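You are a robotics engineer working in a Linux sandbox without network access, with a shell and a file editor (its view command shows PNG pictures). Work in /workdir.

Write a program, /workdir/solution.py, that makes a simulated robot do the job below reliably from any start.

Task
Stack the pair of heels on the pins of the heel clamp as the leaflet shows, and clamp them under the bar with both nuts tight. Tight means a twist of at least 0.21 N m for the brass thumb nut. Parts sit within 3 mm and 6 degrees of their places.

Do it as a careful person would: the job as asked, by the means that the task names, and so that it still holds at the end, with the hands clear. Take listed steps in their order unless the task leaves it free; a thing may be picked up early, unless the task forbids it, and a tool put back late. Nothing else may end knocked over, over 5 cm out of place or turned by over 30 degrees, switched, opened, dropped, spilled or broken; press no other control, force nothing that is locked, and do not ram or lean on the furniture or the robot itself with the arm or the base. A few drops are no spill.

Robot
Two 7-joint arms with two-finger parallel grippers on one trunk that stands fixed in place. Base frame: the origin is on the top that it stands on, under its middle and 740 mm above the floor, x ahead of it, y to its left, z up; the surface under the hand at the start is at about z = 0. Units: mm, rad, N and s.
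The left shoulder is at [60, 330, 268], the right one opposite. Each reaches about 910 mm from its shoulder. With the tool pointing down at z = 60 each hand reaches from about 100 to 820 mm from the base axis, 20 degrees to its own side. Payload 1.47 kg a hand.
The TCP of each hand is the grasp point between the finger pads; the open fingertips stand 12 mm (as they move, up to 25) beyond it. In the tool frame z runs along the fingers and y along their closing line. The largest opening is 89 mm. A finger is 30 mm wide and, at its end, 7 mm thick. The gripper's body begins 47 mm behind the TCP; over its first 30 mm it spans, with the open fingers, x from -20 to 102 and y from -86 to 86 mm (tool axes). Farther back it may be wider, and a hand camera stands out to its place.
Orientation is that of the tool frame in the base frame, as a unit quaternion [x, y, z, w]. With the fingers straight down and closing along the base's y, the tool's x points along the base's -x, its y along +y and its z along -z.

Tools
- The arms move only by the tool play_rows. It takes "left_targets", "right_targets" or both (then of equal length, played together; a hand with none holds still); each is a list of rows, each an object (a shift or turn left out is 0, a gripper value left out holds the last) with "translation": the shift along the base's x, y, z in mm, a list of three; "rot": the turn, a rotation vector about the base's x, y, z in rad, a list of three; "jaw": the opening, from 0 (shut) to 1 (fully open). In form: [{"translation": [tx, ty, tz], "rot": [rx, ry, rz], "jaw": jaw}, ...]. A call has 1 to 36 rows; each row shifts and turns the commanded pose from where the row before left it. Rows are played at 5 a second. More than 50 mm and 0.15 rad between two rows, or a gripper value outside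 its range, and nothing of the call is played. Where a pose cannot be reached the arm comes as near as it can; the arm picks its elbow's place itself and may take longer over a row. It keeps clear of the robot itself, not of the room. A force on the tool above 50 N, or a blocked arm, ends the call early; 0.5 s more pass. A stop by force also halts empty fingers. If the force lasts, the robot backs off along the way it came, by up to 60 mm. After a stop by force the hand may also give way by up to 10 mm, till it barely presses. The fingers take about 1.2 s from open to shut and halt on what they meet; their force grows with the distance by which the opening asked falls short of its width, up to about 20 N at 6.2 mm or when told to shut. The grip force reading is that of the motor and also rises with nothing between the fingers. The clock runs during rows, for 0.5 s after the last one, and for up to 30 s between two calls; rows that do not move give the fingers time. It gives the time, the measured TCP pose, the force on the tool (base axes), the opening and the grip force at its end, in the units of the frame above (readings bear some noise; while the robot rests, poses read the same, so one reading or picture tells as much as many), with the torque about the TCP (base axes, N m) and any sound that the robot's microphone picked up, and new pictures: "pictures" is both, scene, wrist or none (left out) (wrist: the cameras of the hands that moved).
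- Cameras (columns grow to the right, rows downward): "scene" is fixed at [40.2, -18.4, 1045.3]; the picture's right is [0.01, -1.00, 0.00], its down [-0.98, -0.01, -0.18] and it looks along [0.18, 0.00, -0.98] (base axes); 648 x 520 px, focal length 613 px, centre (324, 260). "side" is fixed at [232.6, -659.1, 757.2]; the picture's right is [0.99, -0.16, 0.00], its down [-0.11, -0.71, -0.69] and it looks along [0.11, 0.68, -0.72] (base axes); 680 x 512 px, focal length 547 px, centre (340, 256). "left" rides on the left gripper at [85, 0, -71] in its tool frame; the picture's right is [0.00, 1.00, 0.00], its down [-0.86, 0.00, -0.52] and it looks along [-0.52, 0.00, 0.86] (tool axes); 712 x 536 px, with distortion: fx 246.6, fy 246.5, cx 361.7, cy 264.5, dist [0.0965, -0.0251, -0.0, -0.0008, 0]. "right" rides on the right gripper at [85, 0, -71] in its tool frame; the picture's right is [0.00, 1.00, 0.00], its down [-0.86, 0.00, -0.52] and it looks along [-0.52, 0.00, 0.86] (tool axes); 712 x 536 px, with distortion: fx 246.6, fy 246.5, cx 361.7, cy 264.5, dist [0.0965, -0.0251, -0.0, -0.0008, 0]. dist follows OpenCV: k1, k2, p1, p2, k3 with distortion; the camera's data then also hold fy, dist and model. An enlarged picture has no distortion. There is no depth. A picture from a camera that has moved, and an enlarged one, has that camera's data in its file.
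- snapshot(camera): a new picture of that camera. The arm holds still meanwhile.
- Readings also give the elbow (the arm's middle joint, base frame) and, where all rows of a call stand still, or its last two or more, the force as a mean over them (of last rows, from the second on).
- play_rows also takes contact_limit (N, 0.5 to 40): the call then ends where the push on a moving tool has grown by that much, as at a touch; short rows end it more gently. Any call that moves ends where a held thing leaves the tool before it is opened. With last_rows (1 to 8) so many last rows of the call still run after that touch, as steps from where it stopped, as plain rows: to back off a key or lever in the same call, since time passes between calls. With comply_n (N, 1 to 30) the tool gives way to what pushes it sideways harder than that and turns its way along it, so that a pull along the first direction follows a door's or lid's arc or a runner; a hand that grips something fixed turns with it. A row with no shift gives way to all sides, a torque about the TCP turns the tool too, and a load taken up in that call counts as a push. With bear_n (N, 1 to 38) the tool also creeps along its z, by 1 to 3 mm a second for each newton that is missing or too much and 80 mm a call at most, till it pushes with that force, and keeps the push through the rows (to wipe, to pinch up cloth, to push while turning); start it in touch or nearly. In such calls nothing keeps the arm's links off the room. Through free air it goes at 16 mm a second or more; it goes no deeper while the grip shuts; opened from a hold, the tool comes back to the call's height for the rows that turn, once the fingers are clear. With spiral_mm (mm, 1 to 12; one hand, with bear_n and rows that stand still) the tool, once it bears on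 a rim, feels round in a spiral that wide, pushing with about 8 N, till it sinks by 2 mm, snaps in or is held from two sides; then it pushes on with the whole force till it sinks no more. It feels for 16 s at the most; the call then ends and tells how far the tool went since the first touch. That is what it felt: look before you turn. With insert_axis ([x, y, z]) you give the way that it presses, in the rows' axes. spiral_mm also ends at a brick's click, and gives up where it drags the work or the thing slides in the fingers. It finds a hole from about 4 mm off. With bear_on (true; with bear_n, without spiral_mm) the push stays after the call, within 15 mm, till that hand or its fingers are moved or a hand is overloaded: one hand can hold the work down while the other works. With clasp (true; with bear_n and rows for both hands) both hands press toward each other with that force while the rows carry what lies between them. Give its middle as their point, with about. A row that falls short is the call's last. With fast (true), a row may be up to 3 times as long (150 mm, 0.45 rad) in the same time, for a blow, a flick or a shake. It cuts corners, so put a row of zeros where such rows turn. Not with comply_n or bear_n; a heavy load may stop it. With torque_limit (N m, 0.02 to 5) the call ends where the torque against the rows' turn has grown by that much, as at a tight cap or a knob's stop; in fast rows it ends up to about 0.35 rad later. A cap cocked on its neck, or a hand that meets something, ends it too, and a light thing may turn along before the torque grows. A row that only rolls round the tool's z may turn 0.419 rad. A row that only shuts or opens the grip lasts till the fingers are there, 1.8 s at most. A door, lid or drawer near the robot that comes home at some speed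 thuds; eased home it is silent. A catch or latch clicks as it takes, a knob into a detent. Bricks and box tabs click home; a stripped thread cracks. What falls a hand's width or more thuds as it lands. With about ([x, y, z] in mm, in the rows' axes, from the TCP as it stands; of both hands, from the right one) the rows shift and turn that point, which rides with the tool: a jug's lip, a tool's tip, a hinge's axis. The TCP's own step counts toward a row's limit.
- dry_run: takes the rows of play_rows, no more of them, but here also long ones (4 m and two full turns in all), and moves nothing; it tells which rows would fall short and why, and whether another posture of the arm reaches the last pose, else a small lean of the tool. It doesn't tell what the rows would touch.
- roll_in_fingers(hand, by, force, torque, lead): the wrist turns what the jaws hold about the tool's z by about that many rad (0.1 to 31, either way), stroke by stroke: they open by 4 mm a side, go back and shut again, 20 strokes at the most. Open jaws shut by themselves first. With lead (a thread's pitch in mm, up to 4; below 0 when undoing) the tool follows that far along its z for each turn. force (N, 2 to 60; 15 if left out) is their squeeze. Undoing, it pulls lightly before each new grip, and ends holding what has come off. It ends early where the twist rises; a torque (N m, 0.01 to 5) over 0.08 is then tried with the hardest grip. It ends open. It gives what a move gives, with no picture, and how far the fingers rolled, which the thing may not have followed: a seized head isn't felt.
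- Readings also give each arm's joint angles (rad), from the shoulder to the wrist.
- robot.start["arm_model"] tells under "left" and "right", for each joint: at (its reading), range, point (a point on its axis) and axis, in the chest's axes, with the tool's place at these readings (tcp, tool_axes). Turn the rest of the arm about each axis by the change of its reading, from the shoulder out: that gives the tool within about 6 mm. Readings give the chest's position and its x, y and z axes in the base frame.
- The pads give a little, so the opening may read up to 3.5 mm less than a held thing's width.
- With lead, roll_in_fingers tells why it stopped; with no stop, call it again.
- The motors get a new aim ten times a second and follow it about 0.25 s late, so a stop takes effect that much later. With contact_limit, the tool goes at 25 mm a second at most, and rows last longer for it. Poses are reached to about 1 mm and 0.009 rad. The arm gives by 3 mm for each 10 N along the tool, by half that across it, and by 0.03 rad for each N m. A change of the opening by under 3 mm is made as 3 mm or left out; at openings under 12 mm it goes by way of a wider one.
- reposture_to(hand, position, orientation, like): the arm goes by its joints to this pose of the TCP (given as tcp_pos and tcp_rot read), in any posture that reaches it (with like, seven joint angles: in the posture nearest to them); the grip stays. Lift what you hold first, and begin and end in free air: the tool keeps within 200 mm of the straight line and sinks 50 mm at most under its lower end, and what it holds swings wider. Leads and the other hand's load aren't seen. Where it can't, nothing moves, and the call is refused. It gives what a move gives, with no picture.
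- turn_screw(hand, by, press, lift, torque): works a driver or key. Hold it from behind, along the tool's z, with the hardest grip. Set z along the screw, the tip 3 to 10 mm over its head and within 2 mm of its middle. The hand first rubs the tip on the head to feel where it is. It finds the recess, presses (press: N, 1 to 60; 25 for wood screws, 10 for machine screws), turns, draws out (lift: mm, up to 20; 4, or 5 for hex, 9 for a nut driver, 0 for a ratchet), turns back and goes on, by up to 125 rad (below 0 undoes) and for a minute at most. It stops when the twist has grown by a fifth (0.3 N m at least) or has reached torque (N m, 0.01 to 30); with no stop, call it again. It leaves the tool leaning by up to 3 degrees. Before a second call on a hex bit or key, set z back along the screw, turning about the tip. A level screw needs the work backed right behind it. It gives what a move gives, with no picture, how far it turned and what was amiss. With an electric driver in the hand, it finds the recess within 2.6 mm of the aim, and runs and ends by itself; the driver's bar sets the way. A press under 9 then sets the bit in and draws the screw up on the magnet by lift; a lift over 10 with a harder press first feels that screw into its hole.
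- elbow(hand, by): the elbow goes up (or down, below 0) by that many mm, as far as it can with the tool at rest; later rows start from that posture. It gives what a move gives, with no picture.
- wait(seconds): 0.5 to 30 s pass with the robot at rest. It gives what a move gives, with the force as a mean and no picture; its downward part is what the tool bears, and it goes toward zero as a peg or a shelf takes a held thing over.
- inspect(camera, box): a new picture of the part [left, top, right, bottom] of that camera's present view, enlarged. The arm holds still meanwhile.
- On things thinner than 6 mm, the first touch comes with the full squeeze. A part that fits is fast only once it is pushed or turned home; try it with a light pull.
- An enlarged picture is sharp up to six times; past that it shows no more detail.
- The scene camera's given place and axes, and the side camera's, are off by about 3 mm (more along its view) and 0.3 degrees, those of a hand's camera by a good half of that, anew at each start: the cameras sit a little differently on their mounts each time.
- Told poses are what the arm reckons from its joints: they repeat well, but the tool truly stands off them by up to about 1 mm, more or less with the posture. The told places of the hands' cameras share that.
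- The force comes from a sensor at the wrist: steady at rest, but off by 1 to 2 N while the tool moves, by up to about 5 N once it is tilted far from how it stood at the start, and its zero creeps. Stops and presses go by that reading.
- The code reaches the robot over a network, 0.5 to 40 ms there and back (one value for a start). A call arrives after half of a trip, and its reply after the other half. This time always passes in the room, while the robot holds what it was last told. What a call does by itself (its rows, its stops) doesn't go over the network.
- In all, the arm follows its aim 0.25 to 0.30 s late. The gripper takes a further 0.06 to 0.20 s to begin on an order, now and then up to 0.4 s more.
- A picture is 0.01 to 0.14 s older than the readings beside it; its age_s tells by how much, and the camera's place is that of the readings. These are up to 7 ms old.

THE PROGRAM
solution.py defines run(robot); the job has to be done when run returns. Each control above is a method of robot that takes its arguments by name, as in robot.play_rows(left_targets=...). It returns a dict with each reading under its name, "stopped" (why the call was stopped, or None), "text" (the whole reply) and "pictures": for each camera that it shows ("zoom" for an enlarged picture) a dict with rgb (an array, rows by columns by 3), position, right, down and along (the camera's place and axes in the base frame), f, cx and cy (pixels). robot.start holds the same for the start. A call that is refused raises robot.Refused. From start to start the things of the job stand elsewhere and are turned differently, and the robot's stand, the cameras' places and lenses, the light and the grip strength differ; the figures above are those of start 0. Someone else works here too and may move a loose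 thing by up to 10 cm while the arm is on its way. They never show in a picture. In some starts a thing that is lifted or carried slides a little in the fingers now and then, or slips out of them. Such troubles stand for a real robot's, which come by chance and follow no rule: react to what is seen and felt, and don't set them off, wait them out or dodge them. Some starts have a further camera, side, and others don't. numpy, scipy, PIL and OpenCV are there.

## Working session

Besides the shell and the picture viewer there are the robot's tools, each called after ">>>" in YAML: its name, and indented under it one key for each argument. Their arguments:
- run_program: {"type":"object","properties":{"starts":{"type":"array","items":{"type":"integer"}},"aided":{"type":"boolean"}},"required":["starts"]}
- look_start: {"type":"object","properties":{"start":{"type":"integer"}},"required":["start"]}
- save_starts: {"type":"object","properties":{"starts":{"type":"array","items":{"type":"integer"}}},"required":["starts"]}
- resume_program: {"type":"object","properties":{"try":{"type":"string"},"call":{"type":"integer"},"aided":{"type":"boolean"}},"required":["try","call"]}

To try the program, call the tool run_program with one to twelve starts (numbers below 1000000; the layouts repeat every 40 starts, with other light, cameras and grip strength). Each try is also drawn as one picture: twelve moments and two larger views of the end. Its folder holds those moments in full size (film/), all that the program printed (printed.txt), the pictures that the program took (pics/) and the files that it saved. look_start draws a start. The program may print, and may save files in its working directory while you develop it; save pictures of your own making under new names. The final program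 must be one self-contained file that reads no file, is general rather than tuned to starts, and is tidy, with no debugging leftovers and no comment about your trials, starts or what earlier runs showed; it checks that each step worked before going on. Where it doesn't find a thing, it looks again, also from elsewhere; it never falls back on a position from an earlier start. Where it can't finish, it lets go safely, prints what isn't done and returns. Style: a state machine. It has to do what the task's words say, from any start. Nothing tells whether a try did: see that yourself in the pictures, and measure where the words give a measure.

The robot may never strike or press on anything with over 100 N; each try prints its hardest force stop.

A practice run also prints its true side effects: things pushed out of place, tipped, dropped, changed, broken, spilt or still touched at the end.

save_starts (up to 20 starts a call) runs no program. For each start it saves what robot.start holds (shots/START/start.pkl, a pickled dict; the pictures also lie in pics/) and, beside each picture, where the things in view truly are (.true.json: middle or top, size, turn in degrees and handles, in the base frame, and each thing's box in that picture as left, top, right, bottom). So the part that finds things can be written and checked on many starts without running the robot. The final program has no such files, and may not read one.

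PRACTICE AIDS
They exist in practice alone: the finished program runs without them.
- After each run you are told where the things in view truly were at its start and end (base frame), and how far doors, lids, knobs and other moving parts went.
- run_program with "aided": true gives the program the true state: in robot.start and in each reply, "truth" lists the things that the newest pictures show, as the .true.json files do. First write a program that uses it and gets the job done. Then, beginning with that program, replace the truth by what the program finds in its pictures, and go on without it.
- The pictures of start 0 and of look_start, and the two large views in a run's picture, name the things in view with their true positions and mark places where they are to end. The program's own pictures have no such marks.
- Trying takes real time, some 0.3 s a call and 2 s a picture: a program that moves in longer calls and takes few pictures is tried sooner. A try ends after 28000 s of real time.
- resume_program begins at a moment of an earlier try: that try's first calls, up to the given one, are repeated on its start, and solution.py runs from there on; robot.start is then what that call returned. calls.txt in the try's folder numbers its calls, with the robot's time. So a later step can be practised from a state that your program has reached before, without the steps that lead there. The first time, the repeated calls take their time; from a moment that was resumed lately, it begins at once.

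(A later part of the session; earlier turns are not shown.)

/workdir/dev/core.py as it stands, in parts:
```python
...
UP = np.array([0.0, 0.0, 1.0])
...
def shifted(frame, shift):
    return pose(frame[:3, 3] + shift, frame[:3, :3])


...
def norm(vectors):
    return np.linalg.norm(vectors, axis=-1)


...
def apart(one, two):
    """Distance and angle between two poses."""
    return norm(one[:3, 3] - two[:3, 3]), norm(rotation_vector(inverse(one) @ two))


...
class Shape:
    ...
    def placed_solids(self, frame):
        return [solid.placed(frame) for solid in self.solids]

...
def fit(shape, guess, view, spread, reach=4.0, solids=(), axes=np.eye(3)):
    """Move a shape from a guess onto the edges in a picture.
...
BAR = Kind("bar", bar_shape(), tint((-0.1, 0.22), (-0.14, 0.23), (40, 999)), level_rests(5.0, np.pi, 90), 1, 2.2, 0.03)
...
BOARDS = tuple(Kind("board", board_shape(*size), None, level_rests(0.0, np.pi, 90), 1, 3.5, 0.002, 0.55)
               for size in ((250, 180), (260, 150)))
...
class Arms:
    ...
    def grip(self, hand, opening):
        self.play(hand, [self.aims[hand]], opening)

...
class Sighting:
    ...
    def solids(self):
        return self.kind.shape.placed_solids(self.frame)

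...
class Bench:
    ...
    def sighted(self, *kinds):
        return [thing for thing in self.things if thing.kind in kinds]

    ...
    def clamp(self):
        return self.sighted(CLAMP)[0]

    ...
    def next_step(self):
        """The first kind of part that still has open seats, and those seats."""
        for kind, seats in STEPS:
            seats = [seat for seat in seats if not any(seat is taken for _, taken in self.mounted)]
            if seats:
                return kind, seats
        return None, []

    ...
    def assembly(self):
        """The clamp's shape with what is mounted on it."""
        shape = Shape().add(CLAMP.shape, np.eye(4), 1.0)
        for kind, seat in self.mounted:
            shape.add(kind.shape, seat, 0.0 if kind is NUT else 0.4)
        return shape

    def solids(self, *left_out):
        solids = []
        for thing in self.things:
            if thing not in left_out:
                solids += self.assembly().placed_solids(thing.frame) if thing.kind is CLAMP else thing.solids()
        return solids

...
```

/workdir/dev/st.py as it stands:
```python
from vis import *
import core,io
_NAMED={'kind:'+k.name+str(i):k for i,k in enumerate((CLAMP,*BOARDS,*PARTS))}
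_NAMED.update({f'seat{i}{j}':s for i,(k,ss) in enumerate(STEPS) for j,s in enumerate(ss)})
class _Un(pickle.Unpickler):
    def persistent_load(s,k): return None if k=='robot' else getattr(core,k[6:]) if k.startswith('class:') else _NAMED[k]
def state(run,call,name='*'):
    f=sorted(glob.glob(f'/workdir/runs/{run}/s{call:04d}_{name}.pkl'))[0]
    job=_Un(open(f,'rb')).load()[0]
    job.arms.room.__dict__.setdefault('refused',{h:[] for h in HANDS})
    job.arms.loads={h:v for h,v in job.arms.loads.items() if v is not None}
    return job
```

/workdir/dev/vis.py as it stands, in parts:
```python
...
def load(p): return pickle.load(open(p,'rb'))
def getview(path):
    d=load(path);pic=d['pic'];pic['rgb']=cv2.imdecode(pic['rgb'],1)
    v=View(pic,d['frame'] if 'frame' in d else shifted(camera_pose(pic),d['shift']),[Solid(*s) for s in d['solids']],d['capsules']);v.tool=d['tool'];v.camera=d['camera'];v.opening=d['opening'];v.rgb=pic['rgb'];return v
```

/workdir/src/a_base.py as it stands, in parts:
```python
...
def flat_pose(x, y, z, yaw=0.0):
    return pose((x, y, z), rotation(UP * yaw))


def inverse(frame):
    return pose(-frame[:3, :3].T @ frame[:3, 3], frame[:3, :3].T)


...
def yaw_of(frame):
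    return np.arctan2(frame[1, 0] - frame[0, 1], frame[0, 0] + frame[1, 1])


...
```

```bash
cd /workdir; cat dev/vis.py | head -40; cat src/a_base.py | sed -n 1,110p; cat > dev/t54.py <<'EOF'
from st import *
import re
rows=[]
for f in sorted(glob.glob('/workdir/runs/03[024]_start*/log.txt')):
    run=f.split('/')[-2];good=[];done=False
    for b in open(f).read().split('\n== '):
        if not b.startswith('align'): continue
        kind=' '.join(b.split('\n')[0].split()[4:]);c=int(b.split()[1][1:])
        ms=[(int(m.group(1)),np.array(m.group(2).split(),float)) for m in re.finditer(r'fit assembly v\[(\d+)\] \[([^\]]*)\] sup([\d.]+) seen([\d.]+)',b)]
        ms=[m for m in ms if abs(m[1][2])<10]
        if kind!='bar':
            if not done: good+=[m[1] for m in ms]
            continue
        if done or not ms: continue
        done=True
        try: job=state(run,c,'align')
        except Exception as e: print(run,e);continue
        ref=np.median(good,0);n=ms[-1][0]
        v=getview(f'/workdir/runs/{run}/v{n:03d}.pkl');d=load(f'/workdir/runs/{run}/v{n:03d}.pkl')
        scr=job.bench.solids(job.bench.clamp,*job.bench.sighted(*BOARDS))+BAR.shape.placed_solids(d['tool']@job.grip.held)
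        g0=job.bench.clamp.frame;g=flat_pose(*g0[:2,3],0,yaw_of(g0));out=[]
        R=flat_pose(*ref[:2],0,np.radians(ref[3]))
        for gg,sz in((g0,1.5),(g,1.5),(g,0.3),(g,0.05)):
            r=fit(job.bench.assembly(),gg,v,(3,3,sz,.003,.003,.02),3.0,scr)
            e=inverse(R)@r.frame;out.append([*e[:3,3],np.degrees(yaw_of(e)),r.support])
        e=inverse(R)@g0;out.append([*e[:3,3],np.degrees(yaw_of(e)),0])
        rows.append(out);print(run,f'seen{r.seen:.2f}',np.round(out[0],2),np.round(out[3],2))
rows=np.array(rows);print('mean\n',rows.mean(0).round(2),'\nsd\n',rows.std(0).round(2),'\nmin',rows[:,:,4].min(0))
EOF
cd dev && python3 t54.py
```

```text
import sys;sys.path.insert(0,'/workdir/dev')
from core import *
import pickle,time,glob
from truth import truth
from mont import mont
np.set_printoptions(precision=2,suppress=True,linewidth=170)
def draw(view,shape,frame,im=None,col=(0,255,0),solids=(),scale=1):
    if im is None: im=cv2.resize(np.clip(view.levels[0],0,255).astype(np.uint8)[:,:,::-1].copy(),None,fx=scale,fy=scale,interpolation=cv2.INTER_CUBIC)
    p,t,w=shape.seen_edges(frame,view.eye); ok=view.shows(p,solids)
    for a,b,k in zip(view.project(p-t*.3),view.project(p+t*.3),ok):
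        if a[0]>-1000 and b[0]>-1000: cv2.line(im,tuple(np.rint((a*scale-.5)*16).astype(int).tolist()),tuple(np.rint((b*scale-.5)*16).astype(int).tolist()),col if k else (0,0,255),1,cv2.LINE_AA,4)
    return im
def show(f): return np.r_[f[:3,3],np.degrees(yaw_of(f)),np.degrees(tilt_of(f))]
def load(p): return pickle.load(open(p,'rb'))
def getview(path):
    d=load(path);pic=d['pic'];pic['rgb']=cv2.imdecode(pic['rgb'],1)
    v=View(pic,d['frame'] if 'frame' in d else shifted(camera_pose(pic),d['shift']),[Solid(*s) for s in d['solids']],d['capsules']);v.tool=d['tool'];v.camera=d['camera'];v.opening=d['opening'];v.rgb=pic['rgb'];return v
"""Stack a pair of heels on the pins of a heel clamp and clamp them under the bar.

Every thing is found in pictures by fitting a model of its edges.  Every posture is
chosen by inverse kinematics against a capsule model of the robot and the room.  The job
itself is a state machine (class Job) in which each state checks its own outcome.

Poses are 4 x 4 matrices in the base frame; units are mm, rad, N and s.
"""
import itertools
from contextlib import suppress
from dataclasses import dataclass, field, replace

import cv2
import numpy as np
from scipy.spatial.transform import Rotation

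UP = np.array([0.0, 0.0, 1.0])
HANDS = ("left", "right")
OTHER = {"left": "right", "right": "left"}


# --------------------------------------------------------------------------- geometry

def rotation(vector):
    return Rotation.from_rotvec(vector).as_matrix()


def rotation_vector(matrix):
    return Rotation.from_matrix(matrix[:3, :3]).as_rotvec()


def pose(position=(0, 0, 0), matrix=np.eye(3)):
    result = np.eye(4)
    result[:3, :3] = matrix
    result[:3, 3] = position
    return result


def flat_pose(x, y, z, yaw=0.0):
    return pose((x, y, z), rotation(UP * yaw))


def inverse(frame):
    return pose(-frame[:3, :3].T @ frame[:3, 3], frame[:3, :3].T)


def apply(frame, points):
    return np.asarray(points, float) @ frame[:3, :3].T + frame[:3, 3]


def shifted(frame, shift):
    return pose(frame[:3, 3] + shift, frame[:3, :3])


def at_height_of(frame, other):
    return shifted(frame, UP * (other - frame)[2, 3])


def turned(frame, vector, about):
    """The frame turned by a rotation vector about a point."""
    matrix = rotation(vector)
    return pose(about + matrix @ (frame[:3, 3] - about), matrix @ frame[:3, :3])


def yaw_of(frame):
    return np.arctan2(frame[1, 0] - frame[0, 1], frame[0, 0] + frame[1, 1])


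def tilt_of(frame):
    return np.arccos(np.clip(frame[2, 2], -1, 1))


def levelled(frame, about, upside_down=False):
    """A frame turned level by the shortest way."""
    normal = frame[:3, 2] * (-1 if upside_down else 1)
    return turned(frame, unit(np.cross(normal, UP)) * np.arccos(np.clip(normal[2], -1, 1)), about)


def overturned(frame, height):
    """A frame turned over about a line along its y, at a height over its origin."""
    return frame @ pose(UP * 2 * height, np.diag([-1.0, 1.0, -1.0]))


def is_overturned(frame):
    return tilt_of(frame) > np.pi - 0.6


def wrap(angle, period=2 * np.pi):
    return (angle + period / 2) % period - period / 2


def norm(vectors):
    return np.linalg.norm(vectors, axis=-1)


def unit(vectors):
    return vectors / (norm(vectors)[..., None] + 1e-12)


def apart(one, two):
    """Distance and angle between two poses."""
    return norm(one[:3, 3] - two[:3, 3]), norm(rotation_vector(inverse(one) @ two))


def is_near(one, two, distance, angle):
    return all(np.less(apart(one, two), (distance, angle)))


def box_points(low, high):
    return np.array(list(itertools.product(*zip(low, high))), float)
030_start204 seen0.28 [ 0.03 -0.25 -0.41  0.11  0.69] [ 0.15 -0.07 -0.   -0.02  0.71]
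030_start206 seen0.29 [ 0.42  0.09 -0.44 -0.13  0.72] [ 0.52  0.02 -0.   -0.13  0.7 ]
030_start207 seen0.29 [ 0.17 -0.46 -0.59  0.13  0.72] [ 0.06 -0.52 -0.   -0.05  0.72]
030_start208 seen0.28 [-0.19 -0.52  0.24  0.21  0.74] [-0.21 -0.52  0.    0.21  0.73]
030_start211 seen0.28 [0.03 0.3  0.37 0.04 0.76] [0.04 0.26 0.   0.09 0.73]
030_start214 seen0.29 [-0.87 -0.34  0.21 -0.04  0.73] [-0.83 -0.31 -0.   -0.03  0.72]
030_start215 seen0.29 [-0.06  0.37 -0.96  0.26  0.75] [-0.15  0.18 -0.    0.12  0.74]
030_start219 seen0.28 [-0.07  0.41  0.11 -0.05  0.79] [-0.06  0.41  0.   -0.06  0.79]
030_start223 seen0.28 [-0.27 -1.04 -0.25  0.16  0.75] [-0.29 -1.06 -0.    0.15  0.74]
030_start225 seen0.30 [-0.49 -0.62 -0.01 -0.11  0.69] [-0.47 -0.66  0.   -0.05  0.7 ]
030_start231 seen0.31 [1.64 0.25 0.6  0.03 0.73] [ 1.49  0.22  0.   -0.03  0.67]
030_start238 seen0.28 [-0.25  0.6  -1.41  0.36  0.64] [ 0.25  0.44 -0.    0.52  0.64]
032_start243 seen0.29 [ 0.26 -0.16 -0.19  0.1   0.74] [ 0.27 -0.15 -0.    0.09  0.75]
032_start252 seen0.28 [-0.18 -0.35 -0.36 -0.13  0.73] [-0.26 -0.36 -0.   -0.28  0.72]
032_start258 seen0.29 [ 0.11 -0.32 -0.09  0.17  0.67] [ 0.02 -0.28 -0.    0.19  0.69]
032_start260 seen0.29 [-0.29 -0.85 -0.55  0.31  0.7 ] [-0.11 -0.77 -0.    0.25  0.67]
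032_start261 seen0.29 [ 0.75  0.25 -0.55  0.26  0.71] [ 0.69  0.24 -0.    0.16  0.68]
032_start266 seen0.29 [ 0.38  0.21 -0.7  -0.33  0.81] [ 0.47  0.17 -0.01 -0.29  0.77]
032_start267 seen0.32 [ 0.29 -0.12  0.39  0.12  0.76] [ 0.29 -0.2   0.    0.15  0.74]
032_start268 seen0.28 [-0.6   0.24 -0.11  0.21  0.74] [-0.46  0.16 -0.    0.23  0.75]
032_start269 seen0.28 [ 0.31 -0.18  0.15 -0.04  0.74] [ 0.36 -0.16 -0.   -0.16  0.71]
032_start270 seen0.29 [-0.12 -0.13  0.17 -0.16  0.72] [-0.11 -0.16  0.   -0.1   0.71]
032_start272 seen0.30 [ 0.18  0.1  -0.44  0.19  0.72] [ 0.2   0.06 -0.    0.12  0.71]
034_start241 seen0.29 [ 0.22  0.18  0.14 -0.28  0.7 ] [ 0.18  0.17  0.   -0.33  0.7 ]
034_start242 seen0.28 [ 0.    0.2  -0.36 -0.13  0.74] [ 0.02  0.16 -0.   -0.07  0.74]
034_start249 seen0.28 [ 1.13 -0.01 -0.19  0.07  0.72] [ 1.24 -0.05  0.   -0.03  0.73]
034_start253 seen0.29 [-0.41 -0.52 -1.67 -0.33  0.63] [-0.27 -0.76 -0.   -0.13  0.63]
034_start256 seen0.29 [-0.87 -0.29 -0.35  0.06  0.68] [-0.87 -0.23 -0.    0.06  0.67]
034_start259 seen0.29 [ 0.56 -0.15  0.44  0.25  0.77] [ 0.53 -0.11  0.    0.2   0.74]
034_start262 seen0.29 [ 0.14 -0.12 -0.64  0.62  0.64] [ 0.28 -0.16 -0.    0.58  0.66]
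034_start273 seen0.29 [ 0.42 -0.38 -0.35  0.14  0.72] [ 0.38 -0.29 -0.    0.13  0.71]
034_start277 seen0.29 [ 0.15  0.33 -0.36  0.11  0.75] [ 0.18  0.3  -0.    0.1   0.77]
034_start279 seen0.28 [-0.03 -0.19 -0.94 -0.27  0.63] [ 0.06 -0.33 -0.   -0.31  0.6 ]
034_start304 seen0.29 [-0.17  0.2  -0.48 -0.03  0.7 ] [-0.06  0.11 -0.    0.08  0.7 ]
mean
 [[ 0.07 -0.1  -0.28  0.05  0.72]
 [ 0.08 -0.11 -0.3   0.06  0.71]
 [ 0.1  -0.12 -0.04  0.04  0.71]
 [ 0.1  -0.12 -0.    0.04  0.71]
 [ 0.09  0.08  0.01  0.01  0.  ]] 
sd
 [[0.49 0.37 0.49 0.21 0.04]
 [0.5  0.36 0.48 0.21 0.04]
 [0.47 0.35 0.07 0.2  0.04]
 [0.47 0.35 0.   0.2  0.04]
 [0.32 0.3  0.39 0.16 0.  ]] 
min [0.63 0.63 0.6  0.6  0.  ]
```

```bash
cd /workdir; cat > dev/t55.py <<'EOF'
from st import *
import re,collections
D=collections.defaultdict(list)
for f in sorted(glob.glob('/workdir/runs/034_start*/log.txt')):
    run=f.split('/')[-2];nb=0
    for b in open(f).read().split('\n== '):
        if not b.startswith('align'): continue
        kind=' '.join(b.split('\n')[0].split()[4:]);c=int(b.split()[1][1:])
        ms=[(int(m.group(1)),np.array(m.group(2).split(),float)) for m in re.finditer(r'fit assembly v\[(\d+)\] \[([^\]]*)\] sup([\d.]+) seen([\d.]+)',b)]
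        ms=[m for m in ms if abs(m[1][2])<10]
        if not ms: continue
        if kind=='bar':
            nb+=1
            if nb>2: continue
        job=state(run,c,'align');n=ms[-1][0]
        v=getview(f'/workdir/runs/{run}/v{n:03d}.pkl');d=load(f'/workdir/runs/{run}/v{n:03d}.pkl')
        scr=job.bench.solids(job.bench.clamp,*job.bench.sighted(*BOARDS))+job.part.kind.shape.placed_solids(d['tool']@job.grip.held)
        o=ms[-1][1];g=flat_pose(*o[:2],0,np.radians(o[3]));out=[]
        seat=min(job.bench.next_step()[1],key=lambda s:apart(job.bench.clamp.frame@s,job.placing.goal)[0])
        top=shifted(seat,UP*((65 if kind in('bar','thumb nut') else 42)-seat[2,3]))
        base=fit(job.bench.assembly(),job.bench.clamp.frame,v,(3,3,1.5,.003,.003,.02),3.0,scr)
        for sz in(1.5,0.8,0.4):
            r=fit(job.bench.assembly(),g,v,(3,3,sz,.003,.003,.02),3.0,scr)
            out.append([norm((r.frame@top-base.frame@top)[:2,3]),r.frame[2,3],r.support-base.support])
        D[kind].append(out)
for k,v in D.items():
    v=np.array(v);print(k,len(v),'dxy med',np.median(v[:,:,0],0),'max',v[:,:,0].max(0),'z sd',v[:,:,1].std(0),'zmin',v[:,:,1].min(0),'dsup',v[:,:,2].mean(0))
EOF
cd dev && python3 t55.py; cd ..;  grep -n "Setback\|^== " runs/034_start275/log.txt | sed -n '/narrow/,$p' | cut -c1-110 | head -70; cat runs/034_start275/printed.txt
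```

```text
wide lift 25 dxy med [0.04 0.04 0.05] max [0.1  0.15 0.31] z sd [0.36 0.31 0.22] zmin [-0.4  -0.33 -0.22] dsup [0. 0. 0.]
medium lift 25 dxy med [0.03 0.03 0.05] max [0.11 0.11 0.27] z sd [0.4  0.34 0.21] zmin [-1.39 -1.13 -0.59] dsup [ 0.  0. -0.]
narrow lift 23 dxy med [0.03 0.04 0.05] max [0.11 0.11 0.18] z sd [0.34 0.29 0.21] zmin [-0.39 -0.32 -0.22] dsup [ 0.  0. -0.]
rubber tip 23 dxy med [0.03 0.03 0.06] max [0.2  0.21 0.22] z sd [0.38 0.35 0.26] zmin [-0.69 -0.65 -0.5 ] dsup [ 0.  0. -0.]
bar 13 dxy med [0.14 0.15 0.15] max [0.3  0.4  0.49] z sd [0.53 0.28 0.1 ] zmin [-1.42 -0.75 -0.27] dsup [ 0. -0. -0.]
thumb nut 20 dxy med [0.12 0.12 0.16] max [0.47 0.34 0.56] z sd [0.55 0.45 0.26] zmin [-0.8  -0.68 -0.41] dsup [ 0.  0. -0.]
195:== examine c139 t224.8 cpu71 narrow lift right grip0.0 cost1.1
203:!! Setback the narrow lift is not where it was
204:== recover c146 t237.5 cpu74 narrow lift 
206:== search c147 t239.9 cpu74 narrow lift 
209:== choose c150 t241.2 cpu76 narrow lift 
210:== examine c150 t241.2 cpu76 narrow lift right grip0.0 cost0.5
216:== grasp c155 t247.7 cpu78 narrow lift 
222:== carry c160 t257.1 cpu78 narrow lift 
224:!! Setback the right arm was stopped on its way (stopped (right hand): the held thing left the tool; the c
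225:== recover c161 t259.8 cpu79 narrow lift 
227:== search c162 t261.8 cpu79 narrow lift 
230:== choose c165 t264.0 cpu80 narrow lift 
231:== examine c165 t264.0 cpu82 narrow lift right grip0.0 cost0.6
237:== grasp c170 t273.8 cpu84 narrow lift 
243:== carry c175 t283.0 cpu84 narrow lift 
245:== align c176 t284.6 cpu84 narrow lift 
251:== insert c181 t287.1 cpu85 narrow lift 
256:== check c185 t294.9 cpu85 narrow lift 
258:== choose c186 t294.9 cpu86 narrow lift 
259:== choose c186 t294.9 cpu86 narrow lift 
260:!! Setback no hand can take up a narrow lift as it seems to lie
261:== recover c186 t294.9 cpu88 narrow lift 
262:== search c186 t294.9 cpu88 narrow lift 
265:== choose c189 t302.0 cpu91 narrow lift 
266:!! Setback no hand can take up a narrow lift as it seems to lie
267:== recover c189 t302.0 cpu93 narrow lift 
268:== search c189 t302.0 cpu93 narrow lift 
271:== choose c192 t307.9 cpu96 narrow lift 
272:!! Setback no hand can take up a narrow lift as it seems to lie
273:== recover c192 t307.9 cpu98 narrow lift 
274:== search c192 t307.9 cpu98 narrow lift 
277:== choose c195 t313.2 cpu100 narrow lift 
278:!! Setback no hand can take up a narrow lift as it seems to lie
279:== recover c195 t313.2 cpu103 narrow lift 
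280:== search c195 t313.2 cpu103 narrow lift 
283:== choose c198 t318.7 cpu105 narrow lift 
284:!! Setback no hand can take up a narrow lift as it seems to lie
285:== recover c198 t318.7 cpu107 narrow lift 
286:== search c198 t318.7 cpu107 narrow lift 
289:== choose c201 t323.6 cpu109 narrow lift 
290:!! Setback no hand can take up a narrow lift as it seems to lie
291:== recover c201 t323.6 cpu111 narrow lift 
292:== search c201 t323.6 cpu111 narrow lift 
295:== choose c204 t328.9 cpu113 narrow lift 
296:!! Setback no hand can take up a narrow lift as it seems to lie
297:== recover c204 t328.9 cpu116 narrow lift 
298:== search c204 t328.9 cpu116 narrow lift 
301:== choose c207 t334.2 cpu118 narrow lift 
302:!! Setback no hand can take up a narrow lift as it seems to lie
303:== recover c207 t334.2 cpu120 narrow lift 
304:== search c207 t334.2 cpu120 narrow lift 
307:== choose c210 t339.6 cpu123 narrow lift 
308:!! Setback no hand can take up a narrow lift as it seems to lie
309:== recover c210 t339.6 cpu125 narrow lift 
310:== search c210 t339.6 cpu125 narrow lift 
313:== choose c213 t345.2 cpu127 narrow lift 
314:!! Setback no hand can take up a narrow lift as it seems to lie
315:== recover c213 t345.2 cpu130 narrow lift 
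316:== search c213 t345.2 cpu130 narrow lift 
319:== choose c216 t350.5 cpu132 narrow lift 
320:!! Setback no hand can take up a narrow lift as it seems to lie
321:== give_up c216 t350.5 cpu134 narrow lift 
322:== recover c216 t350.5 cpu134 narrow lift 
323:== finish c216 t350.5 cpu134 narrow lift 
leaflet look 1 [ 448. -340.]
Setback: the right hand did not get where it should (stopped in row 4 (right hand): the held thing left the tool; the commanded pose is now the measured one).
Setback: the narrow lift is not where it was.
Setback: the right arm was stopped on its way (stopped (right hand): the held thing left the tool; the commanded pose is now the measured one).
Setback: no hand can take up a narrow lift as it seems to lie.
Setback: no hand can take up a narrow lift as it seems to lie.
Setback: no hand can take up a narrow lift as it seems to lie.
Setback: no hand can take up a narrow lift as it seems to lie.
Setback: no hand can take up a narrow lift as it seems to lie.
Setback: no hand can take up a narrow lift as it seems to lie.
Setback: no hand can take up a narrow lift as it seems to lie.
Setback: no hand can take up a narrow lift as it seems to lie.
Setback: no hand can take up a narrow lift as it seems to lie.
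Setback: no hand can take up a narrow lift as it seems to lie.
Setback: no hand can take up a narrow lift as it seems to lie.
Not done: 1 x narrow lift, 2 x rubber tip, 1 x bar, 2 x thumb nut.
```

View /workdir/runs/034_start275/film.png

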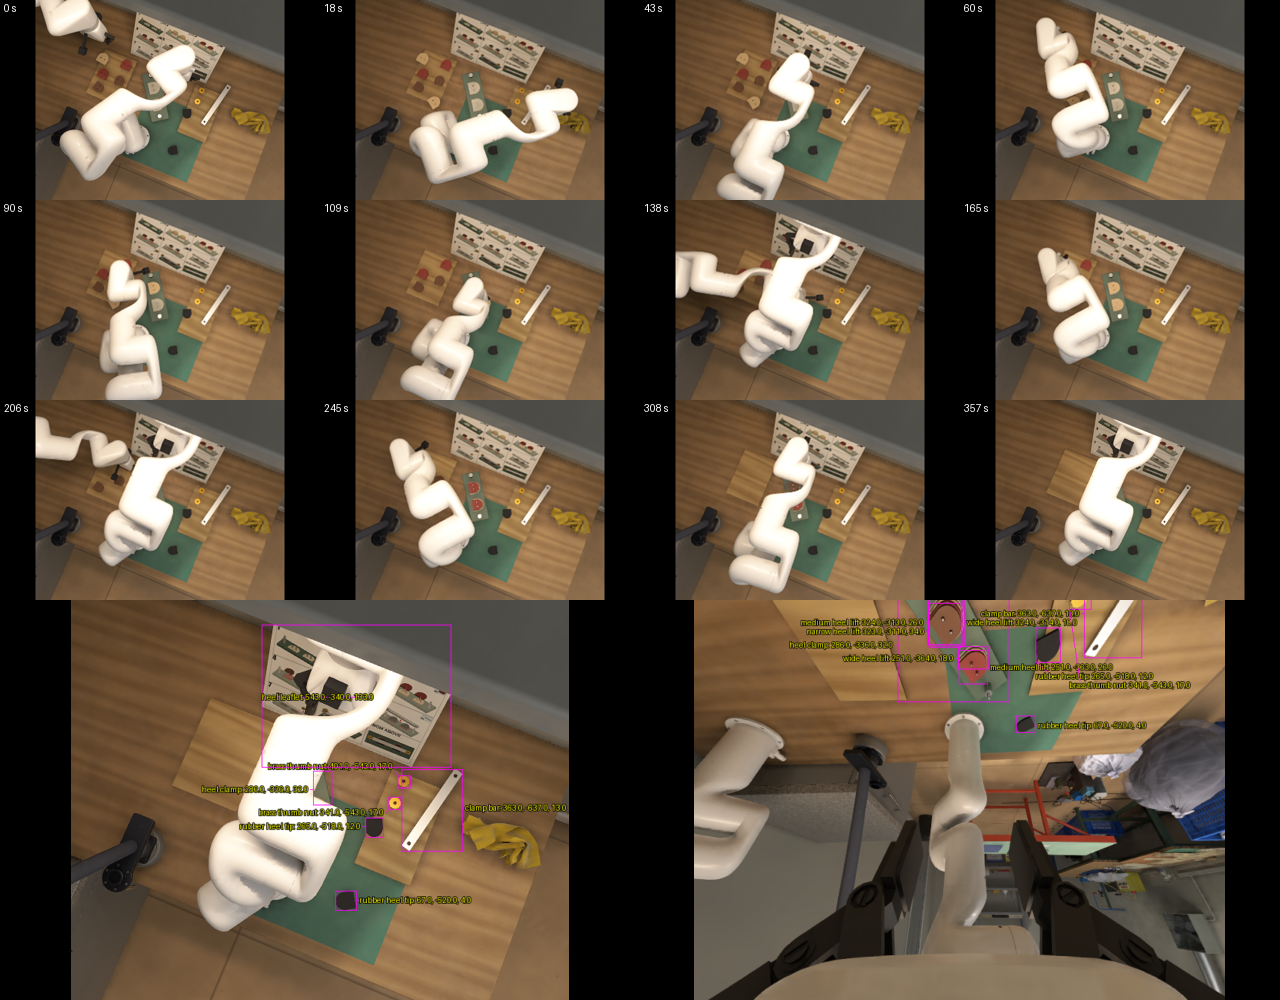

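```bash
cd /workdir; sed -n '178,236p;256,275p' runs/034_start275/log.txt | cut -c1-200 | grep -v "assembly"
```

```text
   c128 t210.9 repo l   -> [267.4, -224.8, 146.5] F[0.3, -0.1, -0.6] T[0.0, 0.05, 0.03] o52.4 g22.9 
   c129 t212.7 repo l   -> [249.3, -359.3, 120.3] F[0.1, -0.2, 0.0] T[0.0, 0.01, 0.01] o52.4 g22.7 
== align c129 t212.7 cpu69 medium lift 
   fit medium lift v[56] [ 250.32 -360.98   95.71 -144.78    0.3 ] sup0.92 seen0.85 moved[-0.1  -0.   -0.95] 0.3
   c132 t215.3 play l n4 d[ -0.65  -0.57 -48.06] r[ 0.1 -0.3 -0.6]  -> [248.3, -360.3, 72.1] F[0.5, 1.0, -0.3] T[-0.13, 0.07, 0.02] o52.4 g22.4 
   fit medium lift v[58] [ 249.47 -361.84   47.52 -145.7     0.23] sup0.92 seen0.85 moved[-0.    0.03  0.  ] 0.0
== insert c134 t215.3 cpu70 medium lift 
   c135 t217.3 play l n1 d[-0.27  0.59 -2.91] r[-0.  0.  0.]  -> [247.6, -358.8, 69.3] F[0.2, 0.6, -0.4] T[-0.09, 0.02, 0.01] o52.4 g23.1 
   c136 t221.3 play l n17 d[  0.    0.  -24.8] r[-0. -0. -0.] {'contact_limit': 9.0} -> [248.0, -359.8, 46.3] F[-0.4, 2.6, 4.3] T[-0.03, 0.09, 0.0] o52.4 g22.2 
   c137 t222.9 play l n1 d[0. 0. 0.] r[0. 0. 0.] jaw61  -> [248.0, -359.7, 46.2] F[0.2, 0.2, -0.1] T[-0.03, 0.04, 0.01] o61.6 g0.0 
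   c138 t224.8 play l n6 d[ 0.    0.   68.47] r[0. 0. 0.]  -> [247.7, -359.2, 111.8] F[0.3, 0.0, -0.1] T[-0.01, 0.04, 0.02] o61.6 g0.0 
== check c138 t224.8 cpu70 medium lift 
   fit medium lift v[60] [ 249.24 -361.31   21.71 -145.7     0.06] sup0.94 seen0.78 moved[ 0.11  0.12 -0.01] 0.1
== choose c139 t224.8 cpu70 medium lift 
== choose c139 t224.8 cpu70 medium lift 
== examine c139 t224.8 cpu71 narrow lift right grip0.0 cost1.1
   c140 t228.6 repo l   -> [264.8, -175.7, 330.8] F[0.3, -0.1, -0.4] T[0.02, 0.04, 0.01] o61.6 g0.1 
   c141 t231.5 repo l   -> [367.7, 345.9, 474.2] F[0.6, 0.3, -0.1] T[-0.04, 0.08, 0.02] o61.6 g0.1 
   c142 t234.0 repo r   -> [221.9, -50.5, 133.0] F[-0.2, -0.4, -0.5] T[0.06, -0.02, 0.02] o60.5 g0.0 
   c143 t235.3 play r n1 d[0. 0. 0.] r[0. 0. 0.] jaw64  -> [221.1, -49.7, 133.0] F[-0.3, -0.2, -0.4] T[0.03, -0.04, 0.02] o64.4 g0.1 
   fit narrow lift v[61] [219.12 -50.95   8.   167.65   0.33] sup0.84 seen1.00 moved[-1.1  -0.16 -0.59] 0.9
   c145 t237.5 play r n3 d[ -3.01  -1.06 -62.87] r[ 0.5 -0.6 -0.2]  -> [218.0, -51.3, 70.2] F[-0.1, -0.3, -0.3] T[0.05, -0.01, 0.02] o64.4 g0.0 
   fit narrow lift v[62] [225.37 -49.56  13.49 170.66  12.85] sup0.35 seen1.00 moved[6.25 1.38 5.48] 13.0
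!! Setback the narrow lift is not where it was
== recover c146 t237.5 cpu74 narrow lift 
   c147 t239.9 play r n4 d[ 0.   0.  44.1] r[0. 0. 0.]  -> [218.4, -51.8, 113.9] F[-0.6, -0.3, -0.7] T[0.04, -0.08, 0.02] o64.4 g0.0 
== search c147 t239.9 cpu74 narrow lift 
   c148 t241.2 repo r   -> [218.9, -52.3, 230.7] F[-0.2, -0.6, -0.6] T[0.08, -0.03, 0.01] o64.4 g0.0 
   fit narrow lift v[64] [301.68 -31.51   9.56 164.98   0.37] sup0.74 seen1.00 moved[0.56 0.62 1.05] 1.4
== choose c150 t241.2 cpu76 narrow lift 
== examine c150 t241.2 cpu76 narrow lift right grip0.0 cost0.5
   c151 t244.8 repo r   -> [301.5, -31.8, 133.4] F[-0.3, -0.2, -0.4] T[0.02, -0.04, 0.01] o64.4 g0.1 
   c152 t245.6 play r n1 d[0. 0. 0.] r[0. 0. 0.] jaw64  -> [301.3, -31.5, 134.0] F[-0.4, -0.2, -0.5] T[0.03, -0.06, 0.01] o64.4 g0.0 
   fit narrow lift v[65] [301.25 -32.16   7.97 165.04   0.12] sup0.82 seen1.00 moved[-0.43 -0.65 -1.59] 0.4
   c154 t247.7 play r n3 d[ -0.62  -1.39 -63.31] r[ 0.7 -0.4 -0. ]  -> [300.5, -33.7, 71.0] F[-0.1, -0.1, -0.5] T[0.02, -0.02, 0.02] o64.4 g0.0 
   fit narrow lift v[66] [301.08 -32.36   8.16 165.07   0.31] sup0.83 seen1.00 moved[-0.17 -0.2   0.2 ] 0.2
== grasp c155 t247.7 cpu78 narrow lift 
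   c156 t249.5 play r n1 d[-0.37 -0.14 -3.8 ] r[-0.1 -0.2  0. ]  -> [300.5, -33.2, 66.2] F[-0.1, -0.2, -0.3] T[0.03, -0.01, 0.01] o64.4 g0.1 
   c157 t252.5 play r n12 d[  0.18   0.   -34.  ] r[-0. -0.  0.] {'contact_limit': 5.0} -> [300.3, -32.6, 33.1] F[-0.3, -0.3, -0.3] T[0.04, -0.04, 0.02] o64.4 g0.2 
   c158 t254.4 play r n1 d[0. 0. 0.] r[0. 0. 0.] jaw0  -> [300.3, -33.3, 33.3] F[-0.2, -0.4, -0.2] T[0.04, -0.01, 0.02] o49.7 g22.2 
   c159 t255.2 play r n1 d[ 0.  0. 10.] r[0. 0. 0.]  -> [299.8, -33.7, 43.0] F[-0.5, -0.1, -0.7] T[0.02, -0.06, 0.01] o49.7 g22.4 
   c160 t257.1 play r n7 d[-0.42 -0.01 78.  ] r[-0.  0. -0.]  -> [299.4, -33.5, 121.1] F[-0.3, -0.2, -0.9] T[0.02, -0.04, 0.01] o49.7 g22.1 
== carry c160 t257.1 cpu78 narrow lift 
   c161 t259.8 repo r   -> [330.2, -292.5, 123.5] F[-0.2, -0.2, -0.6] T[0.03, -0.04, 0.01] o25.6 g1.2 stopped (right hand): the held thing left the tool; the commanded pose is now the measured one
!! Setback the right arm was stopped on its way (stopped (right hand): the held thing left the tool; the commanded pose is now the measured one)
== recover c161 t259.8 cpu79 narrow lift 
   c162 t261.8 play r n1 d[0. 0. 0.] r[0. 0. 0.] jaw89  -> [330.2, -292.3, 123.3] F[-0.3, -0.3, -0.5] T[0.04, -0.04, 0.01] o88.8 g0.0 
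== search c162 t261.8 cpu79 narrow lift 
   c163 t264.0 repo r   -> [329.9, -292.5, 230.1] F[-0.1, -0.3, -0.6] T[0.04, -0.01, 0.01] o88.8 g0.0 
   fit narrow lift v[68] [ 389.3  -308.64   14.25 -173.49    0.69] sup0.78 seen0.93 moved[0.09 0.03 1.08] 0.9
== choose c165 t264.0 cpu80 narrow lift 
== examine c165 t264.0 cpu82 narrow lift right grip0.0 cost0.6
   c166 t270.4 repo r   -> [292.8, -137.0, 131.6] F[-0.2, -0.2, -0.4] T[0.01, -0.01, 0.02] o88.8 g0.1 
   c167 t271.5 play r n1 d[0. 0. 0.] r[0. 0. 0.] jaw64  -> [292.8, -136.9, 131.6] F[-0.3, -0.3, -0.4] T[0.03, -0.04, 0.02] o64.0 g0.0 
   fit narrow lift v[69] [ 291.4  -136.25    8.07  -86.99    0.18] sup0.84 seen1.00 moved[-0.23  0.6  -0.04] 0.3
   c169 t273.8 play r n3 d[ -0.35   0.99 -61.41] r[ 0.3 -0.1 -0.5]  -> [292.6, -135.2, 70.3] F[-0.4, -0.2, -0.3] T[0.03, -0.05, 0.02] o64.0 g0.0 
   fit narrow lift v[70] [ 291.32 -136.      8.08  -87.04    0.16] sup0.83 seen1.00 moved[-0.08  0.25  0.02] 0.1
== check c185 t294.9 cpu85 narrow lift 
   fit narrow lift v[75] [ 322.68 -310.51   30.01 -145.29    0.44] sup0.78 seen0.59 moved[-0.03  0.14  0.04] 0.7
== choose c186 t294.9 cpu86 narrow lift 
== choose c186 t294.9 cpu86 narrow lift 
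!! Setback no hand can take up a narrow lift as it seems to lie
== recover c186 t294.9 cpu88 narrow lift 
== search c186 t294.9 cpu88 narrow lift 
   c187 t302.0 repo r   -> [390.3, -309.9, 230.3] F[-0.6, 0.0, -0.3] T[-0.01, -0.09, 0.01] o57.6 g0.0 
   fit narrow lift v[77] [ 389.74 -308.46   14.06 -173.36    0.23] sup0.73 seen1.00 moved[ 3.14 -0.17  6.76] 5.9
== choose c189 t302.0 cpu91 narrow lift 
!! Setback no hand can take up a narrow lift as it seems to lie
== recover c189 t302.0 cpu93 narrow lift 
== search c189 t302.0 cpu93 narrow lift 
   c190 t307.9 repo r   -> [390.2, -309.8, 230.1] F[-0.5, 0.1, -0.5] T[-0.01, -0.07, 0.01] o57.6 g0.1 
   fit narrow lift v[79] [ 389.74 -308.79   14.07 -173.41    0.13] sup0.74 seen1.00 moved[ 2.95 -0.17  6.38] 5.7
== choose c192 t307.9 cpu96 narrow lift 
!! Setback no hand can take up a narrow lift as it seems to lie
== recover c192 t307.9 cpu98 narrow lift 
== search c192 t307.9 cpu98 narrow lift 
   c193 t313.2 repo r   -> [390.2, -309.9, 230.1] F[-0.5, 0.0, -0.6] T[-0.01, -0.07, 0.01] o57.6 g0.2 
```

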